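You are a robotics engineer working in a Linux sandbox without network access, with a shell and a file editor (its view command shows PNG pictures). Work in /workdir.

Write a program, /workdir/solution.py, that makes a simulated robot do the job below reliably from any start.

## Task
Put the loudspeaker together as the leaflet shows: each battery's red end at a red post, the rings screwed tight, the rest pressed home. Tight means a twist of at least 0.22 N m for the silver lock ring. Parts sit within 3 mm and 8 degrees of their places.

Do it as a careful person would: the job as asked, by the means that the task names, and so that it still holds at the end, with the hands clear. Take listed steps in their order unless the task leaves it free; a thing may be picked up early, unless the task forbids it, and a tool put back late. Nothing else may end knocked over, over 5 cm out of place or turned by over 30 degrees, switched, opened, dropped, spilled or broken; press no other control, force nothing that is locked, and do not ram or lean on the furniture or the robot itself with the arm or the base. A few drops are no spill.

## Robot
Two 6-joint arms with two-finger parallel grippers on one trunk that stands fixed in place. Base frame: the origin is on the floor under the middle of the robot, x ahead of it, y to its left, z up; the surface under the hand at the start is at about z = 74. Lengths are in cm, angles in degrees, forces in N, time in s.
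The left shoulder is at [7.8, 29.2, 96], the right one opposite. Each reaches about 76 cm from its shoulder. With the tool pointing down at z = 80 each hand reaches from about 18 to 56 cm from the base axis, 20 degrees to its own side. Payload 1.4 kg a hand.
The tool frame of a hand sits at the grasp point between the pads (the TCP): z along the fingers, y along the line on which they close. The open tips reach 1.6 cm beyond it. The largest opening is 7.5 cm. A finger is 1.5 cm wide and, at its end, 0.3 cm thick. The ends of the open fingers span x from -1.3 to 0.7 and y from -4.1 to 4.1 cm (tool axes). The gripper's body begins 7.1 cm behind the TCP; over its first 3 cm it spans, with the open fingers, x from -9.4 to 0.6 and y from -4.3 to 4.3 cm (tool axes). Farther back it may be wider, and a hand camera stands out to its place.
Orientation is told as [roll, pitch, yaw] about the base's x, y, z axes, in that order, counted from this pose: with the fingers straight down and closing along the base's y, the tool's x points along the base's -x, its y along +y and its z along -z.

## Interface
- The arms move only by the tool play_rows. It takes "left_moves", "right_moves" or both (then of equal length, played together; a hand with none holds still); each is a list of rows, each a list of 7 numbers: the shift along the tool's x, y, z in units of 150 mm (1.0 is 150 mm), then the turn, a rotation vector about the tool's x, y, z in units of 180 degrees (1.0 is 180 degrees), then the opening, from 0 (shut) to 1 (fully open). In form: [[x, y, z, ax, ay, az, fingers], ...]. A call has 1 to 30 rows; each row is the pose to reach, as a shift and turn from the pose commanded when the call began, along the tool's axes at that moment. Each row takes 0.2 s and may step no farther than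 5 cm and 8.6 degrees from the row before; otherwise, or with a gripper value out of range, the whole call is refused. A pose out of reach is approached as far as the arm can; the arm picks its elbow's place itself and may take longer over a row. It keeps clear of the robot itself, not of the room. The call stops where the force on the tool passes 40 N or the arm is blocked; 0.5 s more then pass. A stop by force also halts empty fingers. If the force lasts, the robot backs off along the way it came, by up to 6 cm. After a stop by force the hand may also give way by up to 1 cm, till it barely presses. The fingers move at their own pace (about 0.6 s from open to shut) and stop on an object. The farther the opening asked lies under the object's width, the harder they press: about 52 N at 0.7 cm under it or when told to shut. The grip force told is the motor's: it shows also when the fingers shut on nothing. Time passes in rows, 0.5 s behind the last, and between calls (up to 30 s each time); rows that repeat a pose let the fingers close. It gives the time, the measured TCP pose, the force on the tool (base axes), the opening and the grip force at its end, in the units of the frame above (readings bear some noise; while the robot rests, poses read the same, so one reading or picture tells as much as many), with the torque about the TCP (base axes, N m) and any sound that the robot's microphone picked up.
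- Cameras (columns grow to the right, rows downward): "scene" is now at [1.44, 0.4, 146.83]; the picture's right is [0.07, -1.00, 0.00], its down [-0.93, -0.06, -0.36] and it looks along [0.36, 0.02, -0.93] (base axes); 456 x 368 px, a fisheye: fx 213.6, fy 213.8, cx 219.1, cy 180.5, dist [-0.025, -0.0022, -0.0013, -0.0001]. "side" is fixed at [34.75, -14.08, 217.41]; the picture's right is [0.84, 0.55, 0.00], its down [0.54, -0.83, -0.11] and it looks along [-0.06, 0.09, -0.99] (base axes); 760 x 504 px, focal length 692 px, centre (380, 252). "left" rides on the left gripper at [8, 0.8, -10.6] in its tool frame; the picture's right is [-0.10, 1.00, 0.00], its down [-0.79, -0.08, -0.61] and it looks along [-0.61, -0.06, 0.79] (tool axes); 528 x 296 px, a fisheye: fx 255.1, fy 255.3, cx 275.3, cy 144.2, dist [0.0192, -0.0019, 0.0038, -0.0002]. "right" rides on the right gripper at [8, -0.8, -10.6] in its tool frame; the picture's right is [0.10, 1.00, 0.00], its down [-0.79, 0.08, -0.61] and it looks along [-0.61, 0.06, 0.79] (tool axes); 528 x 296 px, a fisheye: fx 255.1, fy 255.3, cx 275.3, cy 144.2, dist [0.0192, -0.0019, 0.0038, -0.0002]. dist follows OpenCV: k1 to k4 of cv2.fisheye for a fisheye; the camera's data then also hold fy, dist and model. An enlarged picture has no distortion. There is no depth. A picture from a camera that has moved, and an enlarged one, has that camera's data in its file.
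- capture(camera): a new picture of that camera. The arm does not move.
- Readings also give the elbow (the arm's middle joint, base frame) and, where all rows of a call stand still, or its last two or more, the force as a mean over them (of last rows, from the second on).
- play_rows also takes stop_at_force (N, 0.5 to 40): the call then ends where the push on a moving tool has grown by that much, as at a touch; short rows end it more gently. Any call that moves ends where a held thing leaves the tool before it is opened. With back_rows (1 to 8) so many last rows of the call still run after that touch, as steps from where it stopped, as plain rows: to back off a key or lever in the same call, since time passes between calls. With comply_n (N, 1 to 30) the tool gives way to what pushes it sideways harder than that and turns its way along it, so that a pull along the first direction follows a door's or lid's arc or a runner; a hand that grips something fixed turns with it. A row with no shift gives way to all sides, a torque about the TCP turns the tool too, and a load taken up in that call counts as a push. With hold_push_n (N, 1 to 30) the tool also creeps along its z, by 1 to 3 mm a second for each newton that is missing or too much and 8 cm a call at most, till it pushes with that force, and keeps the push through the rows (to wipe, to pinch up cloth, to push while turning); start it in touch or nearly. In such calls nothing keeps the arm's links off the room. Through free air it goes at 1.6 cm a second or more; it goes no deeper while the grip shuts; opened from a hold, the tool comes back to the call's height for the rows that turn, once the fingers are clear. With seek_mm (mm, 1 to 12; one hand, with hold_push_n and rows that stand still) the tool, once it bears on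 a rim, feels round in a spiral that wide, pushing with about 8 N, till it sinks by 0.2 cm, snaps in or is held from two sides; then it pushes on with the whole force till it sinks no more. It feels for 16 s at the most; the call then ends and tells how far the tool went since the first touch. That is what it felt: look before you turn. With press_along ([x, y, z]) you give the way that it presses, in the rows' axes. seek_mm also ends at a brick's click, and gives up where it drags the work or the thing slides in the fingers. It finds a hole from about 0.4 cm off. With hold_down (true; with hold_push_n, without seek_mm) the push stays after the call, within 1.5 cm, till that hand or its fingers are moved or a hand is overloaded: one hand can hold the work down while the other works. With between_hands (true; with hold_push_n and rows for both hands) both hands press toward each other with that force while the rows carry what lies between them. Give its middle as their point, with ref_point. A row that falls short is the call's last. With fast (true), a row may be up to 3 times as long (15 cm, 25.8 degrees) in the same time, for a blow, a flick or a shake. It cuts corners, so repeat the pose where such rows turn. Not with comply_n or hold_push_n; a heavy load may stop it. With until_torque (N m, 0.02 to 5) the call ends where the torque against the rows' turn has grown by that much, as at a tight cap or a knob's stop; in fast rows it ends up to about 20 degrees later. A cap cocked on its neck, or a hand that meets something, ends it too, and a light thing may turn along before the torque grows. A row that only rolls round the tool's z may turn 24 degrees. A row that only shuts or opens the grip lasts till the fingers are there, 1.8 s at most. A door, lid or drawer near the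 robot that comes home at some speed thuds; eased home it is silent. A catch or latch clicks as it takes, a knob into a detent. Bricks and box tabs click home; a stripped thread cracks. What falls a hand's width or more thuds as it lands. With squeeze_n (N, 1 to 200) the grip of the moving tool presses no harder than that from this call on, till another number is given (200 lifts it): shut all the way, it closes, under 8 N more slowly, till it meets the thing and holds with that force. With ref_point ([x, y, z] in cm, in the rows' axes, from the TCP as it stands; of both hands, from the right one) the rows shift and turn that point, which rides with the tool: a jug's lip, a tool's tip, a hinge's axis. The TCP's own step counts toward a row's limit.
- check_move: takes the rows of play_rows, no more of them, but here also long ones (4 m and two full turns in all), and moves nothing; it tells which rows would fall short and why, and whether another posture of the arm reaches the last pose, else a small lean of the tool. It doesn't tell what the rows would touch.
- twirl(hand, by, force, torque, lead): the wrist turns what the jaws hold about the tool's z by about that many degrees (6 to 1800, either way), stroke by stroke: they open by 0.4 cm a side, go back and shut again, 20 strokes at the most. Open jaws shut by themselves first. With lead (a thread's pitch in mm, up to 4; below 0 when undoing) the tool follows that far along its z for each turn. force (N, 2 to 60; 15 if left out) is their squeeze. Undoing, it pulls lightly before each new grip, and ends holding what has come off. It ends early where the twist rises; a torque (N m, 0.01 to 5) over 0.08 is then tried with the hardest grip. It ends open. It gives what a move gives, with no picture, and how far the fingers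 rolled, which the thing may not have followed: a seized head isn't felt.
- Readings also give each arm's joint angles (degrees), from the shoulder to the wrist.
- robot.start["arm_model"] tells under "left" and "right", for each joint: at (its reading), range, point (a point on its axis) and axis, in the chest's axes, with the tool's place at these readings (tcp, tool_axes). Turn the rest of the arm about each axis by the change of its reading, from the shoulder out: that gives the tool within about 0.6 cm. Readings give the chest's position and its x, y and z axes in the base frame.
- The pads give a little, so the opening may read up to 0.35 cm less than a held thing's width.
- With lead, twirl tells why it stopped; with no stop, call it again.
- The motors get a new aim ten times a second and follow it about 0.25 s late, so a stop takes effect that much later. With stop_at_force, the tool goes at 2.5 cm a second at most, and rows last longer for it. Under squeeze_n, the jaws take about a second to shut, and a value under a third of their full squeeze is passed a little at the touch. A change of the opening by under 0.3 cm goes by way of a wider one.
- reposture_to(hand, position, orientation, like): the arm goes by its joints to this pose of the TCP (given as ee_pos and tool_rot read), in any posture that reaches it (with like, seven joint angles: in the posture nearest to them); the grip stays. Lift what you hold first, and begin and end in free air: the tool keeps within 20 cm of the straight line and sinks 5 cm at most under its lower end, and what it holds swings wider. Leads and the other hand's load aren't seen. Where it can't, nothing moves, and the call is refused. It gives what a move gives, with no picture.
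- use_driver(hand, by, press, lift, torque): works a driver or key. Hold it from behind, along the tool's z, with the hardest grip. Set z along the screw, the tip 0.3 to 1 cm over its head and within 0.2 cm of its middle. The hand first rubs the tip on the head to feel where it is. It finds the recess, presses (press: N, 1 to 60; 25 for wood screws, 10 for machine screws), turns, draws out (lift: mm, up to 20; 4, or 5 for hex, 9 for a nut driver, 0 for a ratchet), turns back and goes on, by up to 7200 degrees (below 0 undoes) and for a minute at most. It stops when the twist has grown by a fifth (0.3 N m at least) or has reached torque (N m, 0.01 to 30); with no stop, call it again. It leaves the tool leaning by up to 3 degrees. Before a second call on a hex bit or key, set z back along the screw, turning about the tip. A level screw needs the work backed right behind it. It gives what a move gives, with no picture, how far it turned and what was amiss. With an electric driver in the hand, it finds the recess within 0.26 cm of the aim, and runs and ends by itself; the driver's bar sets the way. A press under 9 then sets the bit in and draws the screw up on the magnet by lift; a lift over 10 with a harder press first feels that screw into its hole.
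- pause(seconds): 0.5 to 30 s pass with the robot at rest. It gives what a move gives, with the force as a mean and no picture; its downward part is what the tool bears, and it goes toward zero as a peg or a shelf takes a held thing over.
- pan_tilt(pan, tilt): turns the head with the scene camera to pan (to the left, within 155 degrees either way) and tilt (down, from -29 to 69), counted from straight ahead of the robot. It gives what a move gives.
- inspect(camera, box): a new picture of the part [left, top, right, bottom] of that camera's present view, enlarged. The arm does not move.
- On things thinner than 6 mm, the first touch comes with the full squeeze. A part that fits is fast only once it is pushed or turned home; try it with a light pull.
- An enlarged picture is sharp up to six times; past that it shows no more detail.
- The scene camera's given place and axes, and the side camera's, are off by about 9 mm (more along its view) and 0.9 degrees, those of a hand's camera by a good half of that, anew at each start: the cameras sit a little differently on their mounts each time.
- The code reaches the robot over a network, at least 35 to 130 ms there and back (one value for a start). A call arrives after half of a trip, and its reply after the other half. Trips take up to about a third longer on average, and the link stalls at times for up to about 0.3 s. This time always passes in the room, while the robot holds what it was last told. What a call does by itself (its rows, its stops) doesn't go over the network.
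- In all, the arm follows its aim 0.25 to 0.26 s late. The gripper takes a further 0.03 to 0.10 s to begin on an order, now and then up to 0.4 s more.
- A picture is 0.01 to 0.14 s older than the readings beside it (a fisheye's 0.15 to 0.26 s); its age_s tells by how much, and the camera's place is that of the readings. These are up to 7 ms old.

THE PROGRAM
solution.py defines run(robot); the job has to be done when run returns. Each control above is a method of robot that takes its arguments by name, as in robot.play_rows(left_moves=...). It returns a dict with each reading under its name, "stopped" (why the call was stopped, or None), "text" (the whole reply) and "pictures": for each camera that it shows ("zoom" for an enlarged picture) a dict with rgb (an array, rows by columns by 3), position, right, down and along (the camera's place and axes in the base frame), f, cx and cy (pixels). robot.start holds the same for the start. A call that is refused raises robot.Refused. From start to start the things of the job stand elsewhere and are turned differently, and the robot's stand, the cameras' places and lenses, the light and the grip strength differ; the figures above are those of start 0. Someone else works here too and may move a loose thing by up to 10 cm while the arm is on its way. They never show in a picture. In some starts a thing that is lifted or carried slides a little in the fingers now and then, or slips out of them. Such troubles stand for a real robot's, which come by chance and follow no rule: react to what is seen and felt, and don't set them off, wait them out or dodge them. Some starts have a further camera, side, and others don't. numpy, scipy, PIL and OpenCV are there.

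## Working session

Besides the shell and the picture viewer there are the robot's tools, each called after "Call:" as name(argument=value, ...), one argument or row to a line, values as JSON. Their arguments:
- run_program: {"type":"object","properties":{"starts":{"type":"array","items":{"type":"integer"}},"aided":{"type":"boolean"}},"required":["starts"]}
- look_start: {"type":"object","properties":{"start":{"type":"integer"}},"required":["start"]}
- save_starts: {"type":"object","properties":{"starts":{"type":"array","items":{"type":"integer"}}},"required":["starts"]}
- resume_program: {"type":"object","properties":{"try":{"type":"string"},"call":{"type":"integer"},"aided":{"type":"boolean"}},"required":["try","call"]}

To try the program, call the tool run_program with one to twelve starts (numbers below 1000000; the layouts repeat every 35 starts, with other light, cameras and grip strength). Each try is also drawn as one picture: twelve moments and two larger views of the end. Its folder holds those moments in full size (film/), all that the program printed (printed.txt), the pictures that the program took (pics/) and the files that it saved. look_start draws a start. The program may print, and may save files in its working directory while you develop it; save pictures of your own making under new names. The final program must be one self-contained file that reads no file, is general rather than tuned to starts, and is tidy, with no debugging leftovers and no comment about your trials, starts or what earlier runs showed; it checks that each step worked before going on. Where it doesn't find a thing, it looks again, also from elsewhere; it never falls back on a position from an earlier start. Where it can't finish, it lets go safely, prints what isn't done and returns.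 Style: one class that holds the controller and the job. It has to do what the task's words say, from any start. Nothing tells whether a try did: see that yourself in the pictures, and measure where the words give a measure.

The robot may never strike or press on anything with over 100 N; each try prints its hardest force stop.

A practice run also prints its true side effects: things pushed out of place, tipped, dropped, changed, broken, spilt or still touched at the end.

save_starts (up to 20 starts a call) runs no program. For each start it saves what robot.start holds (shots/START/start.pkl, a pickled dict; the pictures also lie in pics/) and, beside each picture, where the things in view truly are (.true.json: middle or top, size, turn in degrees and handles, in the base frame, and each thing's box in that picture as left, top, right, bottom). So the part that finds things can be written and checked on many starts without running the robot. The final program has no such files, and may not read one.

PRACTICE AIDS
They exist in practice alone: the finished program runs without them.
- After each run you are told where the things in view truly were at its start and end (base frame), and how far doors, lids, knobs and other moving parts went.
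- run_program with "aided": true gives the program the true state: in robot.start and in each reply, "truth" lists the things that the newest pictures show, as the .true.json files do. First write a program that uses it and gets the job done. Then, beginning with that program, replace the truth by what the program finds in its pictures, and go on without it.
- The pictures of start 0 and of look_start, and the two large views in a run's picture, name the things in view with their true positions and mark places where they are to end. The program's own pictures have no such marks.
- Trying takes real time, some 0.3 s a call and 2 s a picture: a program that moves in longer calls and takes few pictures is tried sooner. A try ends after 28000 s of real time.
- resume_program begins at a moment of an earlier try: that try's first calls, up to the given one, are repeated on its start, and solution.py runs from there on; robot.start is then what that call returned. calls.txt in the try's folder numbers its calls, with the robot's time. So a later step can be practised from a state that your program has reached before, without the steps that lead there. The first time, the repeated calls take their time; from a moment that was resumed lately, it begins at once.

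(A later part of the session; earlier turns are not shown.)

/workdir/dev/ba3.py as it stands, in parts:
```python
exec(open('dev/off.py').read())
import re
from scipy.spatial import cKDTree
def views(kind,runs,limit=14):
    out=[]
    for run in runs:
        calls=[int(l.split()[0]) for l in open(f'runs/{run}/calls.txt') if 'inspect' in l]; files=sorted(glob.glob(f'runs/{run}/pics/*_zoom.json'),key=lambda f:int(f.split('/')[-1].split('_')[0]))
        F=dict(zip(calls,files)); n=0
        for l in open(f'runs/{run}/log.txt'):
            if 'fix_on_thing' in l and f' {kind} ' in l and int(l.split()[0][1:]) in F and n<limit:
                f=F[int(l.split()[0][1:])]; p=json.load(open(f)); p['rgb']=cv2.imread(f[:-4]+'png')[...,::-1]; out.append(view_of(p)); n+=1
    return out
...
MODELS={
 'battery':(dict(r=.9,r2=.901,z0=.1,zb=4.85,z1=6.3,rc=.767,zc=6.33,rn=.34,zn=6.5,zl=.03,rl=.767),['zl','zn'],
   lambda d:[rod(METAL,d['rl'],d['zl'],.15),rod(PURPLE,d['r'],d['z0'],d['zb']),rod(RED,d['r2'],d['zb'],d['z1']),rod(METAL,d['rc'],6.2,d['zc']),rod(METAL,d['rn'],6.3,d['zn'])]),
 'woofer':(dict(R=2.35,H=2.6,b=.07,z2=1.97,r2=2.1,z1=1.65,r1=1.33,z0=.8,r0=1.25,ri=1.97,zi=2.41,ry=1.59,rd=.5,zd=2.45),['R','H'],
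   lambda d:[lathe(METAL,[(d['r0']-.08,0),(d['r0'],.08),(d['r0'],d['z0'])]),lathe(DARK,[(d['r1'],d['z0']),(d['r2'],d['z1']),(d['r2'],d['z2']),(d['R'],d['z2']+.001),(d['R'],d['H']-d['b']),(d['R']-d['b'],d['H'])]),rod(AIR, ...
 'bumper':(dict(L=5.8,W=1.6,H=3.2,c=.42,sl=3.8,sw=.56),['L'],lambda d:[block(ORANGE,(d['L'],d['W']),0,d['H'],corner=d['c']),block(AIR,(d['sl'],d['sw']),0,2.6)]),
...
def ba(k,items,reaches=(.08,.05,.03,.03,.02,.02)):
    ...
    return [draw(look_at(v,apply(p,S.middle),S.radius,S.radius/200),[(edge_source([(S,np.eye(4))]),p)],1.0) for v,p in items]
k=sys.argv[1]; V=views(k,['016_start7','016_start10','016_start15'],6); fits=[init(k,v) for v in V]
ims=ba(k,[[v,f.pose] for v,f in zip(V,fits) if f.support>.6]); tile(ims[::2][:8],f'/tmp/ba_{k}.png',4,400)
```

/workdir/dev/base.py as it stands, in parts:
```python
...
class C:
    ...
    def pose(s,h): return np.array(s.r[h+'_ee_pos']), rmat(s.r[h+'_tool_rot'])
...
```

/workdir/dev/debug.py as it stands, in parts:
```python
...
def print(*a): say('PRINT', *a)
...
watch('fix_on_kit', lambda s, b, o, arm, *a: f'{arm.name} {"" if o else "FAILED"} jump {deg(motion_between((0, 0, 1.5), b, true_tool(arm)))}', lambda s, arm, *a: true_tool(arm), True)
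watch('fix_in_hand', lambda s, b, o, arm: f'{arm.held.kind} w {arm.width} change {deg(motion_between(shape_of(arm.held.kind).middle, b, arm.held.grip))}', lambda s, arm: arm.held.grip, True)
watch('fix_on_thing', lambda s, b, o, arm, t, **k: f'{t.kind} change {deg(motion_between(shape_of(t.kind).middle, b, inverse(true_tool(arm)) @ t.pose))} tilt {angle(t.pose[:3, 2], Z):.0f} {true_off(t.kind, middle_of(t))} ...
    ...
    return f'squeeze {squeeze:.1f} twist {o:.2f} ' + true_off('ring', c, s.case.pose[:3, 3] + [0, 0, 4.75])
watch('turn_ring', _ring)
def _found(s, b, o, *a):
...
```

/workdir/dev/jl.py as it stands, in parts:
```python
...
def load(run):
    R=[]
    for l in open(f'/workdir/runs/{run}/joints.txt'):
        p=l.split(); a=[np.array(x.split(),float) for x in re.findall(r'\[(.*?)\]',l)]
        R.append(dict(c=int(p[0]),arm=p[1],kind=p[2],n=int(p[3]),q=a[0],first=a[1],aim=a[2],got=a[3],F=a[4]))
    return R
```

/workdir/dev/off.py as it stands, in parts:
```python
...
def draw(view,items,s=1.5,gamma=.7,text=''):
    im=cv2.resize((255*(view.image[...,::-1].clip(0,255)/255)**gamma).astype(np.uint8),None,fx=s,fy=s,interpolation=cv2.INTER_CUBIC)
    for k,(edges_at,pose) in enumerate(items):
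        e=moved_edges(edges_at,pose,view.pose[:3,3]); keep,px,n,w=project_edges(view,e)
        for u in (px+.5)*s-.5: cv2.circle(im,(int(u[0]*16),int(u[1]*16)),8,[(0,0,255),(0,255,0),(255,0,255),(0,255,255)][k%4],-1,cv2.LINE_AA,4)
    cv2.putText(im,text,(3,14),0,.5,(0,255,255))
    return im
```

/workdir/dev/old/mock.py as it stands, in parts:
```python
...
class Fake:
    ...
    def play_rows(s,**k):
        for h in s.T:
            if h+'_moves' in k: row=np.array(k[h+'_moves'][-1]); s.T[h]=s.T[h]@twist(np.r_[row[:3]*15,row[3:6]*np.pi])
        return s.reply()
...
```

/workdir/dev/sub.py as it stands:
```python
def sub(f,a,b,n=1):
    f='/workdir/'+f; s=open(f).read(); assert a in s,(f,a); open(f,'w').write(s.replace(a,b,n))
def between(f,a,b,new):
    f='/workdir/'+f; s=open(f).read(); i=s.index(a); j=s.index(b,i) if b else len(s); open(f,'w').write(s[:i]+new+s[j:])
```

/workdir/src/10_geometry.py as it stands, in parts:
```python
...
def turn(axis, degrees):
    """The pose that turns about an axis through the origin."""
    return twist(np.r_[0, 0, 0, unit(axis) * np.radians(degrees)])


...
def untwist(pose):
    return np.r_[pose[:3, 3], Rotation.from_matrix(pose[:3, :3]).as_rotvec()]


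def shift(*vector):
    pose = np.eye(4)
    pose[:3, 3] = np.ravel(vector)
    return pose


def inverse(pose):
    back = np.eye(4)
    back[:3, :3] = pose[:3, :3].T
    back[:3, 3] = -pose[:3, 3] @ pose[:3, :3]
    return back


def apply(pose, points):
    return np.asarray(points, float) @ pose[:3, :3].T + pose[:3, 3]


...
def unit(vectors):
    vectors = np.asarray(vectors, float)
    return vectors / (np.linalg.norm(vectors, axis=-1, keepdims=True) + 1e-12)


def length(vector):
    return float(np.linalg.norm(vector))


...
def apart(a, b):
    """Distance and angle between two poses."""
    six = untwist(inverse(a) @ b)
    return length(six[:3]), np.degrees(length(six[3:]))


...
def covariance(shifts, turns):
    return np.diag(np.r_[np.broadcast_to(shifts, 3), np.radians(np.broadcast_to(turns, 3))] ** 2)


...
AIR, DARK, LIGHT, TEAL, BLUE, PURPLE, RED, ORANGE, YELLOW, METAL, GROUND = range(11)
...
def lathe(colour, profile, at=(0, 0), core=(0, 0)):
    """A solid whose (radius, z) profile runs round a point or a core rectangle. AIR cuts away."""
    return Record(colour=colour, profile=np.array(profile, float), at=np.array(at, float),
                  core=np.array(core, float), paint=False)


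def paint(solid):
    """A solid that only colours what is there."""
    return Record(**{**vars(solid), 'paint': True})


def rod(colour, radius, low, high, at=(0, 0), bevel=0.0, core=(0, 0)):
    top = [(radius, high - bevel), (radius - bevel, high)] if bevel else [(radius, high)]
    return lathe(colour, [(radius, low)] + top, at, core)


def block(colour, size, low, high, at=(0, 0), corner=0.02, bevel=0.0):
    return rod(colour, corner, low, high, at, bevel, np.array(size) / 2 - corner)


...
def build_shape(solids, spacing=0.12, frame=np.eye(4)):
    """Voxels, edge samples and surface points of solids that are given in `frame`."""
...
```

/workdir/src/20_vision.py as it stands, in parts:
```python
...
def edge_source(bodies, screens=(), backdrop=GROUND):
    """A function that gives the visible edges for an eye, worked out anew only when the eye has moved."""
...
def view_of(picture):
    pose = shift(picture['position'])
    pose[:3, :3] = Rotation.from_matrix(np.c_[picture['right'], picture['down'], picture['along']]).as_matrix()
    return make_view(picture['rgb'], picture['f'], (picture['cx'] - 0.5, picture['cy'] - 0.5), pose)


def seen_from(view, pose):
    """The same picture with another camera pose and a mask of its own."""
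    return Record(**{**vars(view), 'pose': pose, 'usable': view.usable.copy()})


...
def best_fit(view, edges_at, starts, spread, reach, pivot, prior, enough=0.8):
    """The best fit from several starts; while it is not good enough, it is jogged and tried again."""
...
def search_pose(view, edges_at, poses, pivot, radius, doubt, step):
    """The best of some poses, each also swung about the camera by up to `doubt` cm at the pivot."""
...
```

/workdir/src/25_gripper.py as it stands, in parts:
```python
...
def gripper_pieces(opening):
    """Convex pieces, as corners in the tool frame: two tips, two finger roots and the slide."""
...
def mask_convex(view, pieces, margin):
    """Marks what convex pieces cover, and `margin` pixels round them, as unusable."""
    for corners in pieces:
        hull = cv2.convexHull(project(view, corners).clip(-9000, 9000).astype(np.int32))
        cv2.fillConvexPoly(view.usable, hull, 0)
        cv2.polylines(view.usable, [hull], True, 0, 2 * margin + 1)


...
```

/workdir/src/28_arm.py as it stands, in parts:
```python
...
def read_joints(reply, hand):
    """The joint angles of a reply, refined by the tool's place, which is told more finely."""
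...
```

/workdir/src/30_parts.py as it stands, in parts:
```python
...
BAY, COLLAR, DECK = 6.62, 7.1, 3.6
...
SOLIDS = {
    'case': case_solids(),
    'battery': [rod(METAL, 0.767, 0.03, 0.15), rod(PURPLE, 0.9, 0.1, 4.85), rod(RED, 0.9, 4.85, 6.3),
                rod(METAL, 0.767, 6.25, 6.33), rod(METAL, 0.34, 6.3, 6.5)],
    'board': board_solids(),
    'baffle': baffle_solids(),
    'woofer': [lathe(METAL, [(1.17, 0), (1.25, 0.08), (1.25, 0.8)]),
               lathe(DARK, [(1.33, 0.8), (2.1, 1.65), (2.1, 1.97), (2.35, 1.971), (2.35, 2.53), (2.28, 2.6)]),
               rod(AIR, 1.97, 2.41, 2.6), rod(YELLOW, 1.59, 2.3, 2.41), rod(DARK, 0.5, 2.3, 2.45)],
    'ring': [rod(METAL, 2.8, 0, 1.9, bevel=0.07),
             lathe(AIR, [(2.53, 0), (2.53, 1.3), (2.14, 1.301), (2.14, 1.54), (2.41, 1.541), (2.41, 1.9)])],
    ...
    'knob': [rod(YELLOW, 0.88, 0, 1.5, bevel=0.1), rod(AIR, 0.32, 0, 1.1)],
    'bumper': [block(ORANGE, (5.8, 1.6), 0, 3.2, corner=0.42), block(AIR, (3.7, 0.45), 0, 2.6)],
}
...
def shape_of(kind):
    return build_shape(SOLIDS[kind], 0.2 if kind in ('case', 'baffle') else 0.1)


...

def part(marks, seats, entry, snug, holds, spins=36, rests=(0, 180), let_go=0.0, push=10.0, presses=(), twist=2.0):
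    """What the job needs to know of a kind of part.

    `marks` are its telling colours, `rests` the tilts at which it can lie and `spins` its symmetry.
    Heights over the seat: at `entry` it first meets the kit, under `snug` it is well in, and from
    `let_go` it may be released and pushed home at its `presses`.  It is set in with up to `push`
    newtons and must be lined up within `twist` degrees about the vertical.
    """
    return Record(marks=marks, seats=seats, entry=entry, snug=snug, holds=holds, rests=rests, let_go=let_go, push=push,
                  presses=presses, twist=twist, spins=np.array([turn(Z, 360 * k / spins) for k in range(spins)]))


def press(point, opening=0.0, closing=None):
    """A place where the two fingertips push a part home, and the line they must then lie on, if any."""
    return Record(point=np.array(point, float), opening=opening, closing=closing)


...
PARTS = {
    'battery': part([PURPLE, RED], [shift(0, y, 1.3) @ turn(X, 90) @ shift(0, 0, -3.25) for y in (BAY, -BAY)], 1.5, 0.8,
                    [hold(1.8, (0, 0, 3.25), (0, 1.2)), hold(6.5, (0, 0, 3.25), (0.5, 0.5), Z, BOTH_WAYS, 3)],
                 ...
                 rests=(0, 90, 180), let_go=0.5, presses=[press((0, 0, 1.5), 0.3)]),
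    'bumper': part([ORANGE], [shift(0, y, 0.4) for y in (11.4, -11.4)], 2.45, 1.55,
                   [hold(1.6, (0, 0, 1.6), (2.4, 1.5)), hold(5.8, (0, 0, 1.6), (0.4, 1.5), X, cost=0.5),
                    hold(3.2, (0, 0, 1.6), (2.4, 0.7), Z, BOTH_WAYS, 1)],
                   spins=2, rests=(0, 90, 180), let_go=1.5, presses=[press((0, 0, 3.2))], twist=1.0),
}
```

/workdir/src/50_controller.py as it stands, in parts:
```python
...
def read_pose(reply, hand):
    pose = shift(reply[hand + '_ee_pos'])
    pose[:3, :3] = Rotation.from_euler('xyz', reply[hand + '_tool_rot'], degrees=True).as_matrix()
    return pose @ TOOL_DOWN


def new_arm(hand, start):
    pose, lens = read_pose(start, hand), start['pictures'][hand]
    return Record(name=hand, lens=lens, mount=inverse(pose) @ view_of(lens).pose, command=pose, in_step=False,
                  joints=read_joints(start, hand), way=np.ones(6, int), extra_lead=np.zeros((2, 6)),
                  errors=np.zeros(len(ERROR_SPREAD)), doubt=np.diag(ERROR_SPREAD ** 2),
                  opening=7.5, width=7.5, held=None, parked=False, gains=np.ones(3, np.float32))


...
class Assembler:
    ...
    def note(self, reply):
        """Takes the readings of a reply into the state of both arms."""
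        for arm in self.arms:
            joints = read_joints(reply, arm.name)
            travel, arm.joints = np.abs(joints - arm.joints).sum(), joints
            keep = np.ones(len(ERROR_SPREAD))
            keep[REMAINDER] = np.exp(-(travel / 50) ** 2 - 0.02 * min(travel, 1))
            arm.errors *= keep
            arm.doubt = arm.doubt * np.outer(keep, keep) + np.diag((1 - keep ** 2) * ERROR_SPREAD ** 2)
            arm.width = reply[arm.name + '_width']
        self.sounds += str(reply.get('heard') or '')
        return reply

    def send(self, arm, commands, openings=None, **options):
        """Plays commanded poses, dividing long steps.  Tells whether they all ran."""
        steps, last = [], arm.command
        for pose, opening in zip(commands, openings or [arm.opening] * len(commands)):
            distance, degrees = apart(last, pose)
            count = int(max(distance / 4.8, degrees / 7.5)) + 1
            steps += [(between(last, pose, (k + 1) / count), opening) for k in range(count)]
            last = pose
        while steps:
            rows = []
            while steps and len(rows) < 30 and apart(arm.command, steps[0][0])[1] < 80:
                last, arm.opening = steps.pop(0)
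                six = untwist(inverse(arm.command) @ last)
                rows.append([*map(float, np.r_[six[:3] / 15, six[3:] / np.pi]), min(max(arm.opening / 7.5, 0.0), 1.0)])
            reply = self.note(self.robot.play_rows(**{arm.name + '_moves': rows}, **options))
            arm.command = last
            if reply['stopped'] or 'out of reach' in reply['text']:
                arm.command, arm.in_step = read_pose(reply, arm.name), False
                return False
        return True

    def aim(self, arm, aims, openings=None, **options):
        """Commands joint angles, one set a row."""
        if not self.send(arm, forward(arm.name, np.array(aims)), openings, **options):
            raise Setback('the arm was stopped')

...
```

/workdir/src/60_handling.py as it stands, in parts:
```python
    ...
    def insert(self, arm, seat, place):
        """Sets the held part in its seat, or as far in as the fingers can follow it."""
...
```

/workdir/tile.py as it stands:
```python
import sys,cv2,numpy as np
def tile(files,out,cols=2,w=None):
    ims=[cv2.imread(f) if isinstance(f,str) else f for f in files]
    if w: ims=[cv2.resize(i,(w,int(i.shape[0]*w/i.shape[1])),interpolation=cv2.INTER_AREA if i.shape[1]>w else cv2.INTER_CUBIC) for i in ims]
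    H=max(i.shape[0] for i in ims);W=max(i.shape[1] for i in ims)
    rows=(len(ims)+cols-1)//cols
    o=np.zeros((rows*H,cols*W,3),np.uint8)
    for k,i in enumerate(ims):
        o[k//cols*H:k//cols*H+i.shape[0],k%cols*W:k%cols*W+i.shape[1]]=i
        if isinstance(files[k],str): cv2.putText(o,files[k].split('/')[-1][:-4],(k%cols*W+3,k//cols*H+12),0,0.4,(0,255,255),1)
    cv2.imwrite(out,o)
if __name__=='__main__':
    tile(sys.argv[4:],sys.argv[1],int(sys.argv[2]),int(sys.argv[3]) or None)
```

```bash
cd /workdir; export OMP_NUM_THREADS=1 OPENBLAS_NUM_THREADS=1; cat > dev/inhand.py <<'E'
exec(open('dev/off.py').read())
import zlib
def state(run,i):
    return pickle.loads(zlib.decompress(open(f'runs/{run}/state{i}.pkl','rb').read()))[2]
def shots(run,word,kind):
    calls=[int(l.split()[0]) for l in open(f'runs/{run}/calls.txt') if 'inspect' in l]; files=sorted(glob.glob(f'runs/{run}/pics/*_zoom.json'),key=lambda f:int(f.split('/')[-1].split('_')[0]))
    F=dict(zip(calls,files)); st=state(run,1); hand=None
    for l in open(f'runs/{run}/log.txt'):
        if '] choose ' in l: hand=l.split()[3]
        if word in l and f' {kind} ' in l and int(l.split()[0][1:]) in F:
            f=F[int(l.split()[0][1:])]; p=json.load(open(f)); p['rgb']=cv2.imread(f[:-4]+'png')[...,::-1]
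            arm=st['arms'][hand=='right']; v=seen_from(view_of(p),arm.mount); v.image*=arm.gains
            w=float(l.split(' w ')[1].split()[0]); mask_convex(v,gripper_pieces(w),3); yield v,l
def compare(kind,models,guesses,runs):
    S=[build_shape(m,.1) for m in models]; ims=[]
    for run in runs:
        for v,l in shots(run,'fix_in_hand',kind):
            E=edge_source([(S[0],np.eye(4))],backdrop=AIR); m=S[0].middle
            st=search_pose(v,E,guesses,m,S[0].radius,2.0,.06)[:4]
            f0=max((best_fit(v,E,[p],covariance(1,10),.2,m,p) for p in st),key=lambda f:f.support); out=f'{run[4:]} {apply(f0.pose,m)}'
            sight=unit(apply(f0.pose,m)-v.pose[:3,3])
            for s in S:
                E=edge_source([(s,np.eye(4))],backdrop=AIR); f=best_fit(v,E,[f0.pose],covariance(1,10),.15,m,f0.pose,.99)
                d=apply(f.pose,m)-apply(f0.pose,m); out+=f' | {f.support:.2f} far {d@sight:.2f} side {length(d-sight*(d@sight)):.2f}'
            print(out); ims.append(draw(v,[(E,f.pose)],1))
    return ims
E
cat > /tmp/a.py <<'E'
exec(open('dev/inhand.py').read())
def bat(s,r=.875):
    z=lambda v:3.25+(v-3.25)*s
    return [rod(METAL,.783*s,z(.03),.15),rod(PURPLE,r*s,z(.096),z(4.879)),rod(RED,r*s,z(4.879),z(6.342)),rod(METAL,.787*s,6.2,z(6.396)),rod(METAL,.346*s,6.3,z(6.5))]
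G=[shift(0,0,.9)@turn(Y,a)@shift(0,0,-3.25) for a in list(range(60,125,6))+list(range(240,305,6))]
ims=compare('battery',[SOLIDS['battery'],bat(1),bat(1.0286)],G,['016_start7','016_start10','016_start15'])
tile(ims[:6],'/tmp/v.png',3,500)
E
python3 /tmp/a.py
```

```text
start7 [ 0.27 -0.02  1.08] | 0.76 far 0.10 side 0.01 | 0.77 far 0.13 side 0.06 | 0.80 far 0.38 side 0.03
start7 [-0.08 -0.01  1.41] | 0.79 far -0.00 side 0.00 | 0.83 far 0.04 side 0.04 | 0.83 far 0.47 side 0.04
start7 [ 0.26 -0.    0.9 ] | 0.79 far -0.00 side 0.00 | 0.84 far -0.03 side 0.03 | 0.84 far 0.38 side 0.04
start7 [ 0.14 -0.01  1.05] | 0.76 far 0.01 side 0.00 | 0.83 far -0.07 side 0.03 | 0.83 far 0.34 side 0.03
start10 [0.97 0.02 0.81] | 0.90 far 0.00 side 0.00 | 0.74 far -0.12 side 0.01 | 0.75 far 0.24 side 0.01
start10 [1.02 0.02 0.73] | 0.86 far -0.01 side 0.00 | 0.67 far 0.06 side 0.02 | 0.68 far 0.39 side 0.02
start10 [ 0.81 -0.02  1.02] | 0.74 far 0.00 side 0.00 | 0.75 far -0.10 side 0.01 | 0.75 far 0.28 side 0.01
start10 [ 0.87 -0.02  0.93] | 0.81 far -0.01 side 0.00 | 0.67 far 0.02 side 0.03 | 0.65 far -0.05 side 0.06
start15 [0.05 0.   0.96] | 0.81 far -0.00 side 0.00 | 0.77 far -0.09 side 0.01 | 0.77 far 0.32 side 0.01
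start15 [ 0.02 -0.    1.27] | 0.78 far -0.00 side 0.00 | 0.81 far -0.01 side 0.03 | 0.82 far 0.39 side 0.04
```

View /tmp/v.png

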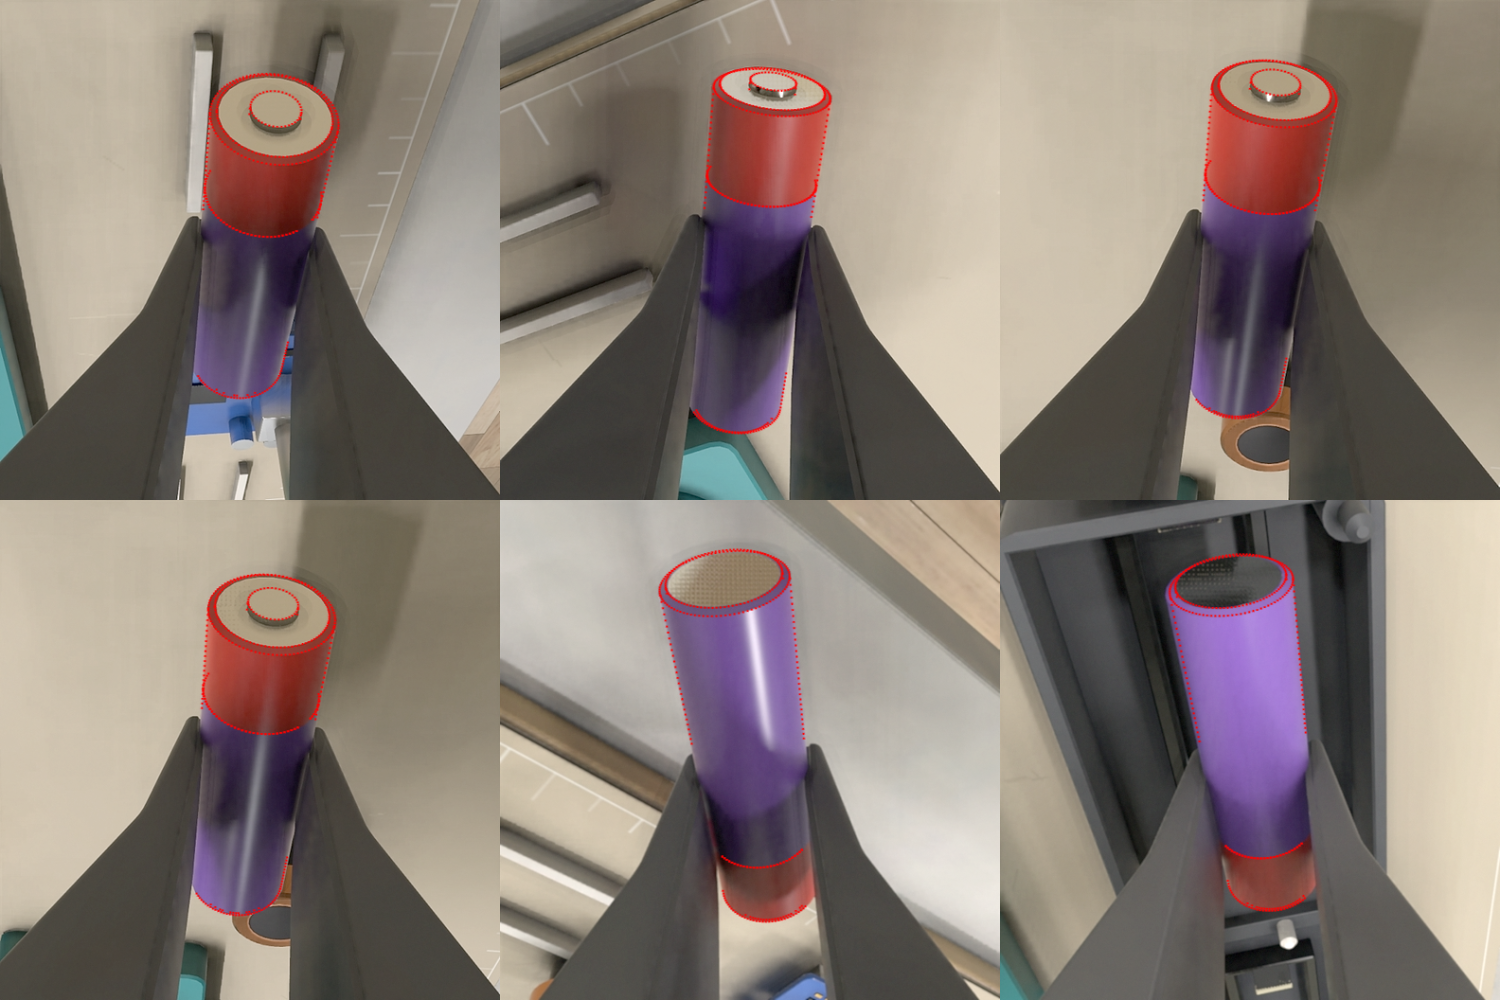

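```bash
cd /workdir; export OMP_NUM_THREADS=1 OPENBLAS_NUM_THREADS=1; grep -n "^def rod" -A8 src/10_geometry.py; grep -n "^def lathe" -A6 src/10_geometry.py;  grep -n "^def block" -A8 src/10_geometry.py; grep -n "^def paint" -A4 src/10_geometry.py; cat > /tmp/a.py <<'E'
exec(open('dev/inhand.py').read())
src=open('dev/ba3.py').read(); exec(src[src.index('import re'):src.index('k=sys.argv')])
MODELS['battery']=(dict(r=.9,r2=.9,z0=.06,b=.05,zb=4.9,z1=6.38,b1=.05,rc=.78,zc=6.44,rn=.35,zn=6.55,zl=.0,rl=.78),['r','zl'],
   lambda d:[rod(METAL,d['rl'],d['zl'],.15),lathe(PURPLE,[(d['r']-d['b'],d['z0']),(d['r'],d['z0']+d['b']),(d['r'],d['zb'])]),lathe(RED,[(d['r2'],d['zb']),(d['r2'],d['z1']-d['b1']),(d['r2']-d['b1'],d['z1'])]),rod(METAL,d['rc'],6.2,d['zc']),rod(METAL,d['rn'],6.3,d['zn'])])
G=[shift(0,0,.9)@turn(Y,a)@shift(0,0,-3.25) for a in list(range(60,125,6))+list(range(240,305,6))]
S=shape_of('battery'); items=[]
for run in ['016_start7','016_start10','016_start15']:
    for v,l in shots(run,'fix_in_hand','battery'):
        E=edge_source([(S,np.eye(4))],backdrop=AIR); m=S.middle
        st=search_pose(v,E,G,m,S.radius,2.0,.06)[:4]
        items.append([v,max((best_fit(v,E,[p],covariance(1,10),.2,m,p) for p in st),key=lambda f:f.support).pose])
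before=[apply(p,m) for v,p in items]
ims=ba('battery',items,(.08,.05,.03,.03,.02,.02,.02,.02))
print(np.array([apply(p,m) for v,p in items])-before)
tile([ims[i] for i in (0,1,4,5,6,8)],'/tmp/v.png',3,400)
E
python3 /tmp/a.py
```

```text
136:def rod(colour, radius, low, high, at=(0, 0), bevel=0.0, core=(0, 0)):
137-    top = [(radius, high - bevel), (radius - bevel, high)] if bevel else [(radius, high)]
138-    return lathe(colour, [(radius, low)] + top, at, core)
139-
140-
141-def block(colour, size, low, high, at=(0, 0), corner=0.02, bevel=0.0):
142-    return rod(colour, corner, low, high, at, bevel, np.array(size) / 2 - corner)
143-
144-
125:def lathe(colour, profile, at=(0, 0), core=(0, 0)):
126-    """A solid whose (radius, z) profile runs round a point or a core rectangle. AIR cuts away."""
127-    return Record(colour=colour, profile=np.array(profile, float), at=np.array(at, float),
128-                  core=np.array(core, float), paint=False)
129-
130-
131-def paint(solid):
141:def block(colour, size, low, high, at=(0, 0), corner=0.02, bevel=0.0):
142-    return rod(colour, corner, low, high, at, bevel, np.array(size) / 2 - corner)
143-
144-
145-def outline(solid):
146-    """Mesh edges of one solid: ends, the normals of the two faces, and whether it is a crease."""
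147-    steps = 12 if solid.profile[:, 0].max() > 0.7 else 5 if solid.profile[:, 0].max() > 0.1 else 1
148-    corners = [(1, 1), (-1, 1), (-1, -1), (1, -1)]
149-    count = steps + 1 if solid.core.any() else steps
131:def paint(solid):
132-    """A solid that only colours what is there."""
133-    return Record(**{**vars(solid), 'paint': True})
134-
135-
[0.65 0.69 0.68 0.68 0.65 0.6  0.7  0.54 0.7  0.58]
battery [0.84 0.84 0.86 0.86 0.76 0.64 0.75 0.66 0.76 0.8 ] {'r': 0.9, 'r2': 0.897, 'z0': 0.01, 'b': 0.086, 'zb': 4.827, 'z1': 6.355, 'b1': 0.092, 'rc': 0.804, 'zc': 6.354, 'rn': 0.353, 'zn': 6.458, 'zl': 0.0, 'rl': 0.817} 
 dist change [ 0.29 -0.06 -0.04 -0.01 -0.09 -0.17 -0.05 -0.16 -0.19  0.25]
[[-0.18  0.    0.25]
 [-0.08  0.01  0.13]
 [-0.12 -0.01  0.17]
 [-0.12 -0.01  0.17]
 [-0.08 -0.01  0.07]
 [-0.13  0.03  0.11]
 [-0.06  0.01  0.04]
 [-0.09 -0.01  0.11]
 [-0.06  0.01  0.04]
 [-0.15 -0.    0.22]]
```

```bash
cd /workdir; export OMP_NUM_THREADS=1 OPENBLAS_NUM_THREADS=1; cat > /tmp/a.py <<'E'
exec(open('dev/inhand.py').read())
src=open('dev/ba3.py').read(); exec(src[src.index('import re'):src.index('k=sys.argv')])
def collect(kind,G):
    S=shape_of(kind); items=[]
    for run in ['016_start7','016_start10','016_start15']:
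        for v,l in shots(run,'fix_in_hand',kind):
            E=edge_source([(S,np.eye(4))],backdrop=AIR); m=S.middle
            st=search_pose(v,E,G,m,S.radius,2.0,.06)[:4]
            f=max((best_fit(v,E,[p],covariance(1,10),.2,m,p) for p in st),key=lambda f:f.support)
            if f.support>.6: items.append([v,f.pose])
    return items[:8]
out=[]
for kind,G in (('woofer',[shift(0,0,1.2)@turn(Y,180+a)@shift(0,0,-2.2) for a in range(-40,41,6)]),('bumper',[shift(0,0,1.0)@turn(Y,180+a)@turn(Z,b)@shift(0,0,-2.4) for a in range(-50,51,6) for b in (0,90)])):
    items=collect(kind,G); m=shape_of(kind).middle
    before=[apply(p,m) for v,p in items]
    ims=ba(kind,items,(.08,.05,.03,.03,.02,.02))
    print(np.array([apply(p,m) for v,p in items])-before); out+=ims[:4]
tile(out,'/tmp/v.png',4,400)
E
python3 /tmp/a.py
```

```text
[0.67 0.67 0.62 0.69 0.69 0.64]
woofer [0.64 0.63 0.67 0.7  0.72 0.6 ] {'R': 2.35, 'H': 2.6, 'b': 0.077, 'z2': 1.907, 'r2': 2.296, 'z1': 1.791, 'r1': 1.335, 'z0': 0.777, 'r0': 1.26, 'ri': 1.976, 'zi': 2.414, 'ry': 1.597, 'rd': 0.525, 'zd': 2.405} 
 dist change [0.02 0.02 0.05 0.05 0.04 0.  ]
[[-0.02 -0.    0.01]
 [-0.03 -0.    0.01]
 [-0.03 -0.    0.04]
 [-0.03  0.    0.04]
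 [-0.02 -0.    0.03]
 [-0.03  0.    0.03]]
[0.94 0.97 0.95 0.92 0.97 0.78 0.83 0.93]
bumper [0.97 0.97 0.98 0.92 0.97 0.88 0.84 0.95] {'L': 5.8, 'W': 1.581, 'H': 3.199, 'c': 0.386, 'sl': 3.8, 'sw': 0.56} 
 dist change [-0.02 -0.   -0.15 -0.15 -0.16 -0.83 -0.   -0.14]
[[ 0.01 -0.   -0.01]
 [ 0.   -0.   -0.  ]
 [ 0.11 -0.02 -0.13]
 [ 0.15 -0.08 -0.17]
 [-0.05 -0.15  0.04]
 [ 0.43 -0.01 -0.8 ]
 [ 0.   -0.02 -0.  ]
 [ 0.07  0.02 -0.12]]
```

View /tmp/v.png

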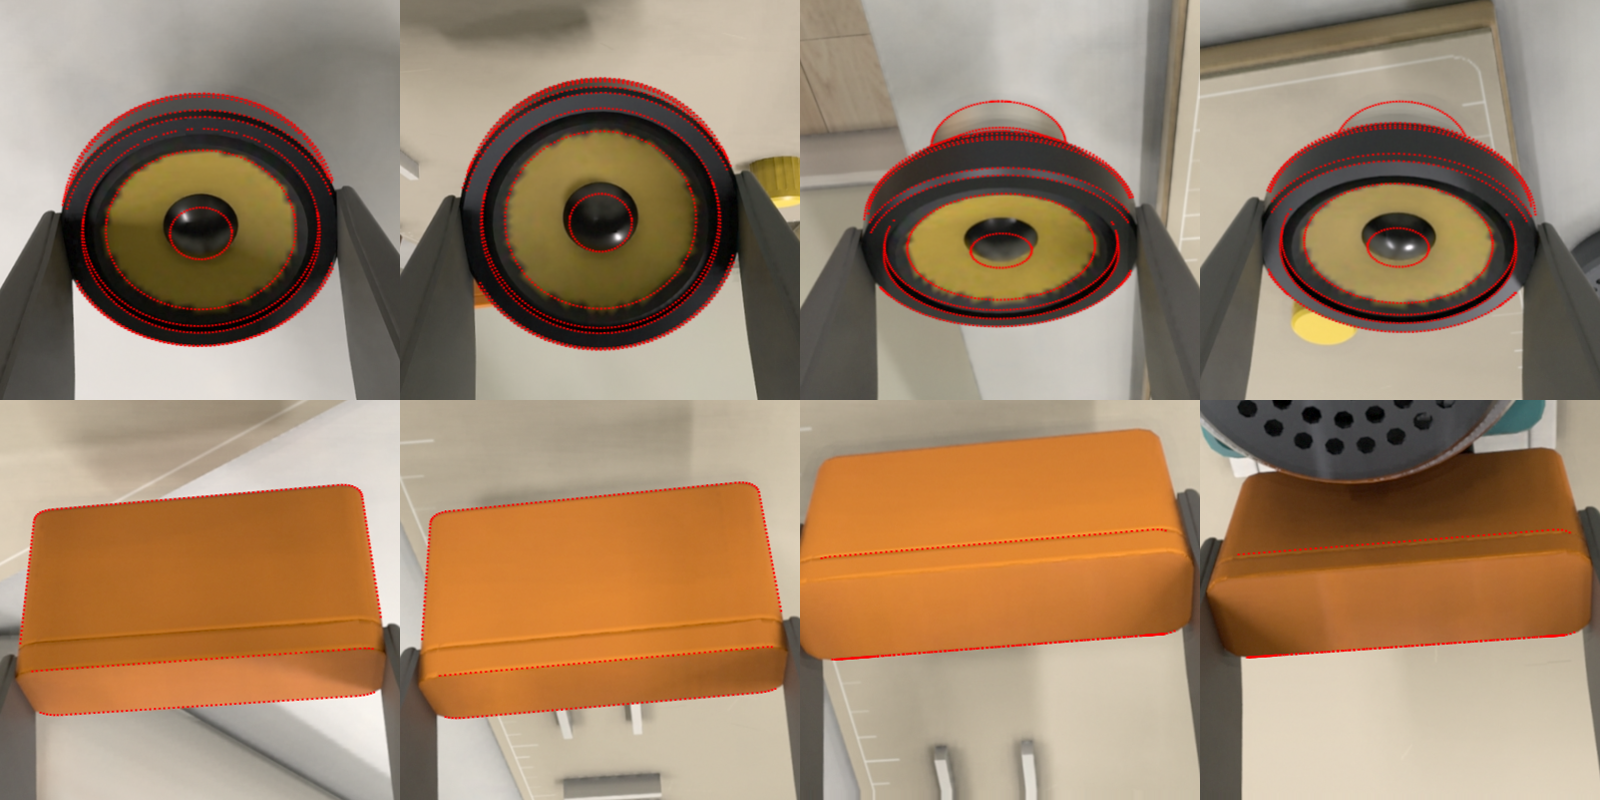

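```bash
cd /workdir; export OMP_NUM_THREADS=1 OPENBLAS_NUM_THREADS=1; sed -n 145,266p src/10_geometry.py
```

```text
def outline(solid):
    """Mesh edges of one solid: ends, the normals of the two faces, and whether it is a crease."""
    steps = 12 if solid.profile[:, 0].max() > 0.7 else 5 if solid.profile[:, 0].max() > 0.1 else 1
    corners = [(1, 1), (-1, 1), (-1, -1), (1, -1)]
    count = steps + 1 if solid.core.any() else steps
    bearing = np.concatenate([(k + np.arange(count) / steps) * np.pi / 2 for k in range(4)])
    hub = solid.at + np.repeat(corners, count, axis=0) * solid.core
    radius, z = solid.profile.T
    grid = np.empty((len(bearing), len(z), 3))
    grid[..., :2] = hub[:, None] + np.c_[np.cos(bearing), np.sin(bearing)][:, None] * radius[:, None]
    grid[..., 2] = z
    slope = np.vstack([(1, 0), unit(np.diff(solid.profile, axis=0)), (-1, 0)])
    middle = (bearing + np.r_[bearing[1:], 2 * np.pi]) / 2
    face = np.empty((len(bearing), len(slope), 3))
    face[..., :2] = np.c_[np.cos(middle), np.sin(middle)][:, None] * slope[:, 1:]
    face[..., 2] = -slope[:, 0]
    if solid.colour == AIR:
        face = -face
    rings = grid, np.roll(grid, -1, 0), face[:, :-1], face[:, 1:]
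    ribs = grid[:, :-1], grid[:, 1:], face[:, 1:-1], np.roll(face, 1, 0)[:, 1:-1]
    start, end, one, other = (np.vstack([a.reshape(-1, 3), b.reshape(-1, 3)]) for a, b in zip(rings, ribs))
    return start, end, one, other, np.sum(one * other, 1) < 0.85


def build_shape(solids, spacing=0.12, frame=np.eye(4)):
    """Voxels, edge samples and surface points of solids that are given in `frame`."""
    start, end, one, other, crease = map(np.concatenate, zip(*(outline(s) for s in solids if not s.paint)))
    low = start.min(0) - 0.3
    voxels = np.zeros(np.ceil((start.max(0) + 0.3 - low) / VOXEL).astype(int), np.uint8)
    x, y, z = (low[k] + (np.arange(voxels.shape[k]) + 0.5) * VOXEL for k in range(3))
    for solid in solids:
        dx = np.abs(x - solid.at[0])[:, None] - solid.core[0]
        dy = np.abs(y - solid.at[1])[None, :] - solid.core[1]
        distance = np.hypot(dx.clip(0), dy.clip(0)) + np.maximum(dx, dy).clip(None, 0)
        radius = np.interp(z, solid.profile[:, 1], solid.profile[:, 0], -99, -99)
        for k in np.flatnonzero(radius > -99):
            voxels[(distance <= radius[k]) & ((voxels[..., k] > 0) | (not solid.paint)), k] = solid.colour
    shape = Record(voxels=voxels, into=shift(-low) @ inverse(frame))

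    span = np.linalg.norm(end - start, axis=1)
    counts = np.ceil(span / spacing).astype(int)
    edge = np.repeat(np.arange(len(span)), counts)
    share = np.concatenate([(np.arange(n) + 0.5) / n for n in counts if n])[:, None]
    points = apply(frame, start[edge] * (1 - share) + end[edge] * share)
    around = unit(np.argwhere(np.ones((4, 4, 4))) - 1.5)
    free = colours_at(shape, points[:, None] + 0.1 * around) == AIR
    keep = (free.mean(1) > 0.1) & (free.mean(1) < 0.95)
    rotation = frame[:3, :3].T
    shape.edge, shape.share = edge[keep], share[keep]
    shape.points = points[keep]
    shape.clear = shape.points + 0.07 * unit(free[keep] @ around)
    shape.tangents = unit(end - start)[shape.edge] @ rotation
    shape.faces = one[shape.edge] @ rotation, other[shape.edge] @ rotation
    shape.crease = crease[shape.edge]
    shape.weights = (span / counts.clip(1))[shape.edge]

    skin = (np.argwhere((voxels > 0) & ~ndimage.binary_erosion(voxels > 0)) + 0.5) * VOXEL
    shape.skin, shape.specks = (apply(inverse(shape.into), thinned(skin, gap)) for gap in (0.1, 0.35))
    shape.low, shape.high = shape.points.min(0), shape.points.max(0)
    shape.middle, shape.radius = (shape.low + shape.high) / 2, length(shape.high - shape.low) / 2
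    return shape


def colours_at(shape, points):
    cell = (apply(shape.into, points) / VOXEL).astype(np.int32)
    size = shape.voxels.shape
    return shape.voxels[tuple(cell[..., k].clip(0, size[k] - 1) for k in range(3))]


def cast(shape, origins, directions):
    """The colour that each ray (in the shape's frame) meets first; AIR where it meets nothing."""
    ends = (np.array([shape.low - 0.1, shape.high + 0.1])[:, None] - origins) / (directions + 1e-9)
    near, far = ends.min(0).max(1).clip(0), ends.max(0).min(1)
    found = np.zeros(len(directions), np.uint8)
    rays = np.flatnonzero(far > near)
    origins = np.broadcast_to(origins, directions.shape)
    while len(rays):
        depth = near[rays, None] + np.arange(16) * 0.08
        met = colours_at(shape, origins[rays, None] + depth[..., None] * directions[rays, None])
        found[rays] = met[np.arange(len(rays)), (met > 0).argmax(1)]
        near[rays] += 16 * 0.08
        rays = rays[(found[rays] == AIR) & (near[rays] < far[rays])]
    return found


def contrast_scale(rgb):
    """Colours on a scale on which edges between dark faces count as much as those between light ones."""
    logs = np.log(rgb + 40)
    grey = logs.mean(-1, keepdims=True)
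    return grey + 1.6 * (logs - grey)


def colours_behind(bodies, points, eye, backdrop):
    """The colour seen at each point, taking the bodies in their order."""
    found = np.full(len(points), AIR, np.uint8)
    for shape, pose in bodies:
        rays = np.flatnonzero(found == AIR)
        local = apply(inverse(pose), points[rays])
        directions = unit(local - apply(inverse(pose), eye))
        found[rays] = cast(shape, local - 0.3 * directions, directions)
    return np.where(found == AIR, backdrop, found)


def visible_edges(bodies, eye, screens=(), backdrop=GROUND):
    """Edge samples of (shape, pose) bodies seen from `eye`, with the change of colour across each."""
    seen = []
    for shape, pose in bodies:
        sight = apply(inverse(pose), eye) - shape.points
        one, other = (np.sum(sight * face, 1) > 0 for face in shape.faces)
        index = np.flatnonzero((one != other) | (shape.crease & one))
        all_bodies = [(shape, pose)] + [body for body in [*bodies[::-1], *screens] if body[1] is not pose]
        for screen, place in all_bodies:
            local = apply(inverse(place) @ pose, shape.clear[index])
            index = index[cast(screen, local, unit(apply(inverse(place), eye) - local)) == AIR]
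        points, tangents = apply(pose, shape.points[index]), shape.tangents[index] @ pose[:3, :3].T
        across = 0.08 * unit(np.cross(tangents, points - eye))
        after, before = (contrast_scale(PALETTE[colours_behind(all_bodies, points + side * across, eye, backdrop)])
                         for side in (1, -1))
        change = np.nan_to_num(after - before)
        change = unit(change) * (np.linalg.norm(change, axis=1, keepdims=True) > 0.5)
        seen.append((points, tangents, shape.weights[index], change.astype(np.float32)))
    return tuple(map(np.concatenate, zip(*seen)))
```

```bash
cd /workdir; grep -h "turn_ring\|screw_plan" runs/016_start10/log.txt | cut -c1-110 | sed 's/turn_ring//; s/squeeze/sq/' | head -50; grep -n -B2 -A12 "^[0-9]* r drive 2[0-9] " runs/016_start15/joints.txt | awk '$1+0>0' | sed -n 1,1p >/dev/null; awk '$1>=345 && $1<=362' runs/016_start15/calls.txt | tr '\n' ';'
```

```text
[336 626s] screw_plan left 3.6 n 21 lean 18 roll 0 yaw 25 .. lean 18 roll 0 yaw -75
[336 626s] screw_plan right 6.2 n 19 lean 36 roll 0 yaw 85 .. lean 36 roll 0 yaw -5
[348 659s]  sq 6.0 twist 0.14 T [0. 7.1 0.25] tilt 0 yaw 111.0
[355 676s]  sq 6.0 twist 0.15 T [0. 7.1 0.25] tilt 0 yaw 12.0
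[363 694s]  sq 6.0 twist 0.17 T [0. 7.1 0.15] tilt 0 yaw -88.0
[371 712s]  sq 7.5 twist 0.10 T [-0.1 7.1 0.15] tilt 0 yaw 172.0
[379 729s]  sq 7.5 twist 0.15 T [-0.1 7.1 0.05] tilt 0 yaw 73.0
[386 746s]  sq 7.5 twist 0.10 T [-0.1 7.1 0.05] tilt 0 yaw -26.0
[393 763s]  sq 7.5 twist 0.17 T [-0.1 7.1 -0.05] tilt 0 yaw -126.0
[401 780s]  sq 7.5 twist 0.23 T [0. 7.1 -0.05] tilt 0 yaw -160.0
[408 797s]  sq 9.4 twist 0.26 T [0. 7.1 -0.05] tilt 0 yaw -162.0
[415 813s]  sq 11.7 twist 0.45 T [0. 7.1 -0.05] tilt 0 yaw -163.0
[423 832s]  sq 11.7 twist 0.36 T [0. 7.1 -0.05] tilt 0 yaw -164.0
[467 910s] screw_plan left 6.0 n 20 lean 36 roll 0 yaw 10 .. lean 36 roll 0 yaw -85
[467 910s] screw_plan right 3.7 n 21 lean 18 roll 0 yaw 75 .. lean 18 roll 0 yaw -25
[478 939s]  sq 6.0 twist 0.08 T [0. -7.1 0.25] tilt 0 yaw -93.0
[485 956s]  sq 6.0 twist 0.13 T [0. -7.1 0.25] tilt 0 yaw 168.0
[492 972s]  sq 6.0 twist 0.07 T [0. -7.1 0.15] tilt 0 yaw 68.0
[499 989s]  sq 6.0 twist 0.11 T [0. -7.1 0.15] tilt 0 yaw -31.0
[506 1006s]  sq 6.0 twist 0.09 T [0. -7.1 0.05] tilt 0 yaw -131.0
[513 1023s]  sq 6.0 twist 0.07 T [0. -7.1 0.05] tilt 0 yaw 129.0
[520 1039s]  sq 6.0 twist 0.09 T [0. -7.1 -0.05] tilt 0 yaw 28.0
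[527 1056s]  sq 6.0 twist 0.16 T [0. -7.1 -0.05] tilt 0 yaw -2.0
[534 1072s]  sq 6.0 twist 0.23 T [0. -7.1 -0.05] tilt 0 yaw -4.0
[541 1089s]  sq 7.5 twist 0.24 T [0. -7.1 -0.05] tilt 0 yaw -5.0
[548 1106s]  sq 9.4 twist 0.35 T [0. -7.1 -0.05] tilt 0 yaw -6.0
[555 1122s]  sq 9.4 twist 0.31 T [0. -7.1 -0.05] tilt 0 yaw -6.0
345 586.2 s play_rows;346 586.3 s inspect;347 587.8 s play_rows;348 589.4 s play_rows;349 589.5 s inspect;350 589.9 s inspect;351 596.2 s play_rows;352 597.8 s play_rows;353 597.9 s inspect;354 603.1 s play_rows;355 605.5 s play_rows;356 605.5 s inspect;357 607.7 s play_rows;358 610.7 s play_rows;359 614.5 s play_rows;360 616.2 s play_rows;361 617.6 s play_rows;362 618.9 s play_rows;
```

```bash
cd /workdir; export OMP_NUM_THREADS=1 OPENBLAS_NUM_THREADS=1; cat > /tmp/e.py <<'E'
import sys; sys.path.insert(0,'/workdir/dev')
from sub import *
P='src/30_parts.py'
between(P,"    'battery': [rod(METAL, 0.767","    'board': board","""    'battery': [lathe(PURPLE, [(0.81, 0.02), (0.9, 0.11), (0.9, 4.85)]), rod(RED, 0.9, 4.85, 6.38, bevel=0.09),
                paint(rod(METAL, 0.8, 0, 0.1)), paint(rod(METAL, 0.8, 6.3, 6.4)), rod(METAL, 0.353, 6.3, 6.49)],
""")
between(P,"    'woofer': [lathe(METAL","    'ring': [rod","""    'woofer': [lathe(METAL, [(1.18, 0), (1.26, 0.08), (1.26, 0.8)]),
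               lathe(DARK, [(1.33, 0.8), (2.2, 1.7), (2.2, 1.92), (2.35, 1.921), (2.35, 2.53), (2.28, 2.6)]),
               rod(AIR, 1.97, 2.41, 2.6), lathe(AIR, [(0.55, 2.1), (1.59, 2.41)]), paint(rod(YELLOW, 1.59, 2.0, 2.42)),
               paint(rod(DARK, 0.55, 2.0, 2.42))],
""")
sub(P,"block(AIR, (3.7, 0.45), 0, 2.6)]","block(AIR, (3.8, 0.54), 0, 2.6)]")
sub(P,"(BAY, -BAY)], 1.5, 0.8,","(BAY, -BAY)], 1.4, 0.8,")
sub(P,"push=10.0, presses=(), twist=2.0):","push=10.0, presses=(), twist=2.0,\n         mouth=None):")
sub(P,"""Heights over the seat: at `entry` it first meets the kit, under `snug` it is well in, and from
    `let_go` it may be released and pushed home at its `presses`.  It is set in with up to `push`
    newtons and must be lined up within `twist` degrees about the vertical.""","""Heights over the seat: at `entry` it first meets the kit, at `mouth` (if that is lower) its own
    hole or blade, under `snug` it is well in, and from `let_go` it may be released and pushed home at
    its `presses`.  It is set in with up to `push` newtons, lined up within `twist` degrees.""")
sub(P,"""push=push,
                  presses=presses, twist=twist, spins""","""push=push,
                  presses=presses, twist=twist, mouth=mouth or entry,
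                  spins""")
sub(P,"for y in (11.4, -11.4)], 2.45, 1.55,","for y in (11.42, -11.42)], 3.2, 1.55,")
sub(P,"presses=[press((0, 0, 3.2))], twist=1.0),","presses=[press((0, 0, 3.2))], twist=1.0, mouth=2.44),")

C='src/50_controller.py'
sub(C,"command=pose, in_step=False,\n                  joints=read_joints(start, hand),","command=pose, drift=np.inf,\n                  joints=read_joints(start, hand), told=None,")
sub(C,"            arm.width = reply[arm.name + '_width']\n","""            arm.width, arm.told = reply[arm.name + '_width'], reply[arm.name + '_joint angles']
            if reply['stopped']:
                arm.command, arm.drift = read_pose(reply, arm.name), np.inf
""")
between(C,"            count = int(max(distance / 4.8","    def aim(",'''            count = int(max(distance / 4.8, degrees / 8.4)) + 1
            steps += [(between(last, pose, (k + 1) / count), opening) for k in range(count)]
            last = pose
        while steps:
            rows = []
            while steps and len(rows) < 30 and apart(arm.command, steps[0][0])[1] < 165:
                last, arm.opening = steps.pop(0)
                six = untwist(inverse(arm.command) @ last)
                rows.append([*map(float, np.r_[six[:3] / 15, six[3:] / np.pi]), min(max(arm.opening / 7.5, 0.0), 1.0)])
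            reply = self.robot.play_rows(**{arm.name + '_moves': rows}, **options)
            arm.command, arm.drift = last, arm.drift + 1
            if 'out of reach' in reply['text']:
                arm.command, arm.drift = read_pose(reply, arm.name), np.inf
                return self.note(reply) is None
            if self.note(reply)['stopped']:
                return False
        return True

''')
E
python3 /tmp/e.py; grep -h "out of reach" -r runs/01[56]_*/log.txt | head -3; grep -h "stopped" runs/016_*/log.txt | cut -c1-200 | head; cat > /tmp/a.py <<'E'
exec(open('dev/inhand.py').read())
old=[lathe(METAL, [(1.17, 0), (1.25, 0.08), (1.25, 0.8)]), lathe(DARK, [(1.33, 0.8), (2.1, 1.65), (2.1, 1.97), (2.35, 1.971), (2.35, 2.53), (2.28, 2.6)]), rod(AIR, 1.97, 2.41, 2.6), rod(YELLOW, 1.59, 2.3, 2.41), rod(DARK, 0.5, 2.3, 2.45)]
ims=compare('woofer',[old,SOLIDS['woofer']],[shift(0,0,1.2)@turn(Y,180+a)@shift(0,0,-2.2) for a in range(-40,41,6)],['016_start7','016_start10','016_start15'])
tile(ims[:6],'/tmp/v.png',6,260)
E
python3 /tmp/a.py
```

```text
[1024 1866s]  !! left hand out of reach, approached as far as the arm can: row 4 (row 4: the arm would meet the robot's body; short by 0.5 cm and 2.0 degrees)
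[259 466s]  !! stopped in row 5 (right hand): the held thing left the tool; the commanded pose is now the measured one
[259 466s] PRINT Setback: the arm was stopped.
[845 1336s]  !! stopped in row 4 (left hand): the held thing left the tool; the commanded pose is now the measured one
[980 1658s]  !! stopped in row 15 (right hand): the held thing left the tool; the commanded pose is now the measured one
[980 1658s] PRINT Setback: the arm was stopped.
[981 1658s]  !! stopped in row 1 (right hand): the held thing left the tool; the commanded pose is now the measured one
[1024 1866s] PRINT Setback: the arm was stopped.
start7 [0.05 0.   2.54] | 0.68 far 0.00 side 0.00 | 0.69 far 0.02 side 0.00
start7 [ 0.31 -0.4   1.43] | 0.26 far -0.01 side 0.00 | 0.27 far -0.08 side 0.02
start7 [-0.12 -0.01  2.29] | 0.67 far 0.00 side 0.00 | 0.70 far 0.02 side 0.01
start10 [0.43 0.01 2.38] | 0.63 far 0.01 side 0.00 | 0.74 far 0.05 side 0.00
start10 [ 0.46 -0.01  2.27] | 0.69 far -0.00 side 0.00 | 0.79 far 0.01 side 0.00
start15 [0.46 0.01 2.23] | 0.69 far 0.01 side 0.00 | 0.79 far 0.02 side 0.00
start15 [ 0.21 -0.    2.41] | 0.65 far 0.00 side 0.00 | 0.66 far 0.04 side 0.01
```

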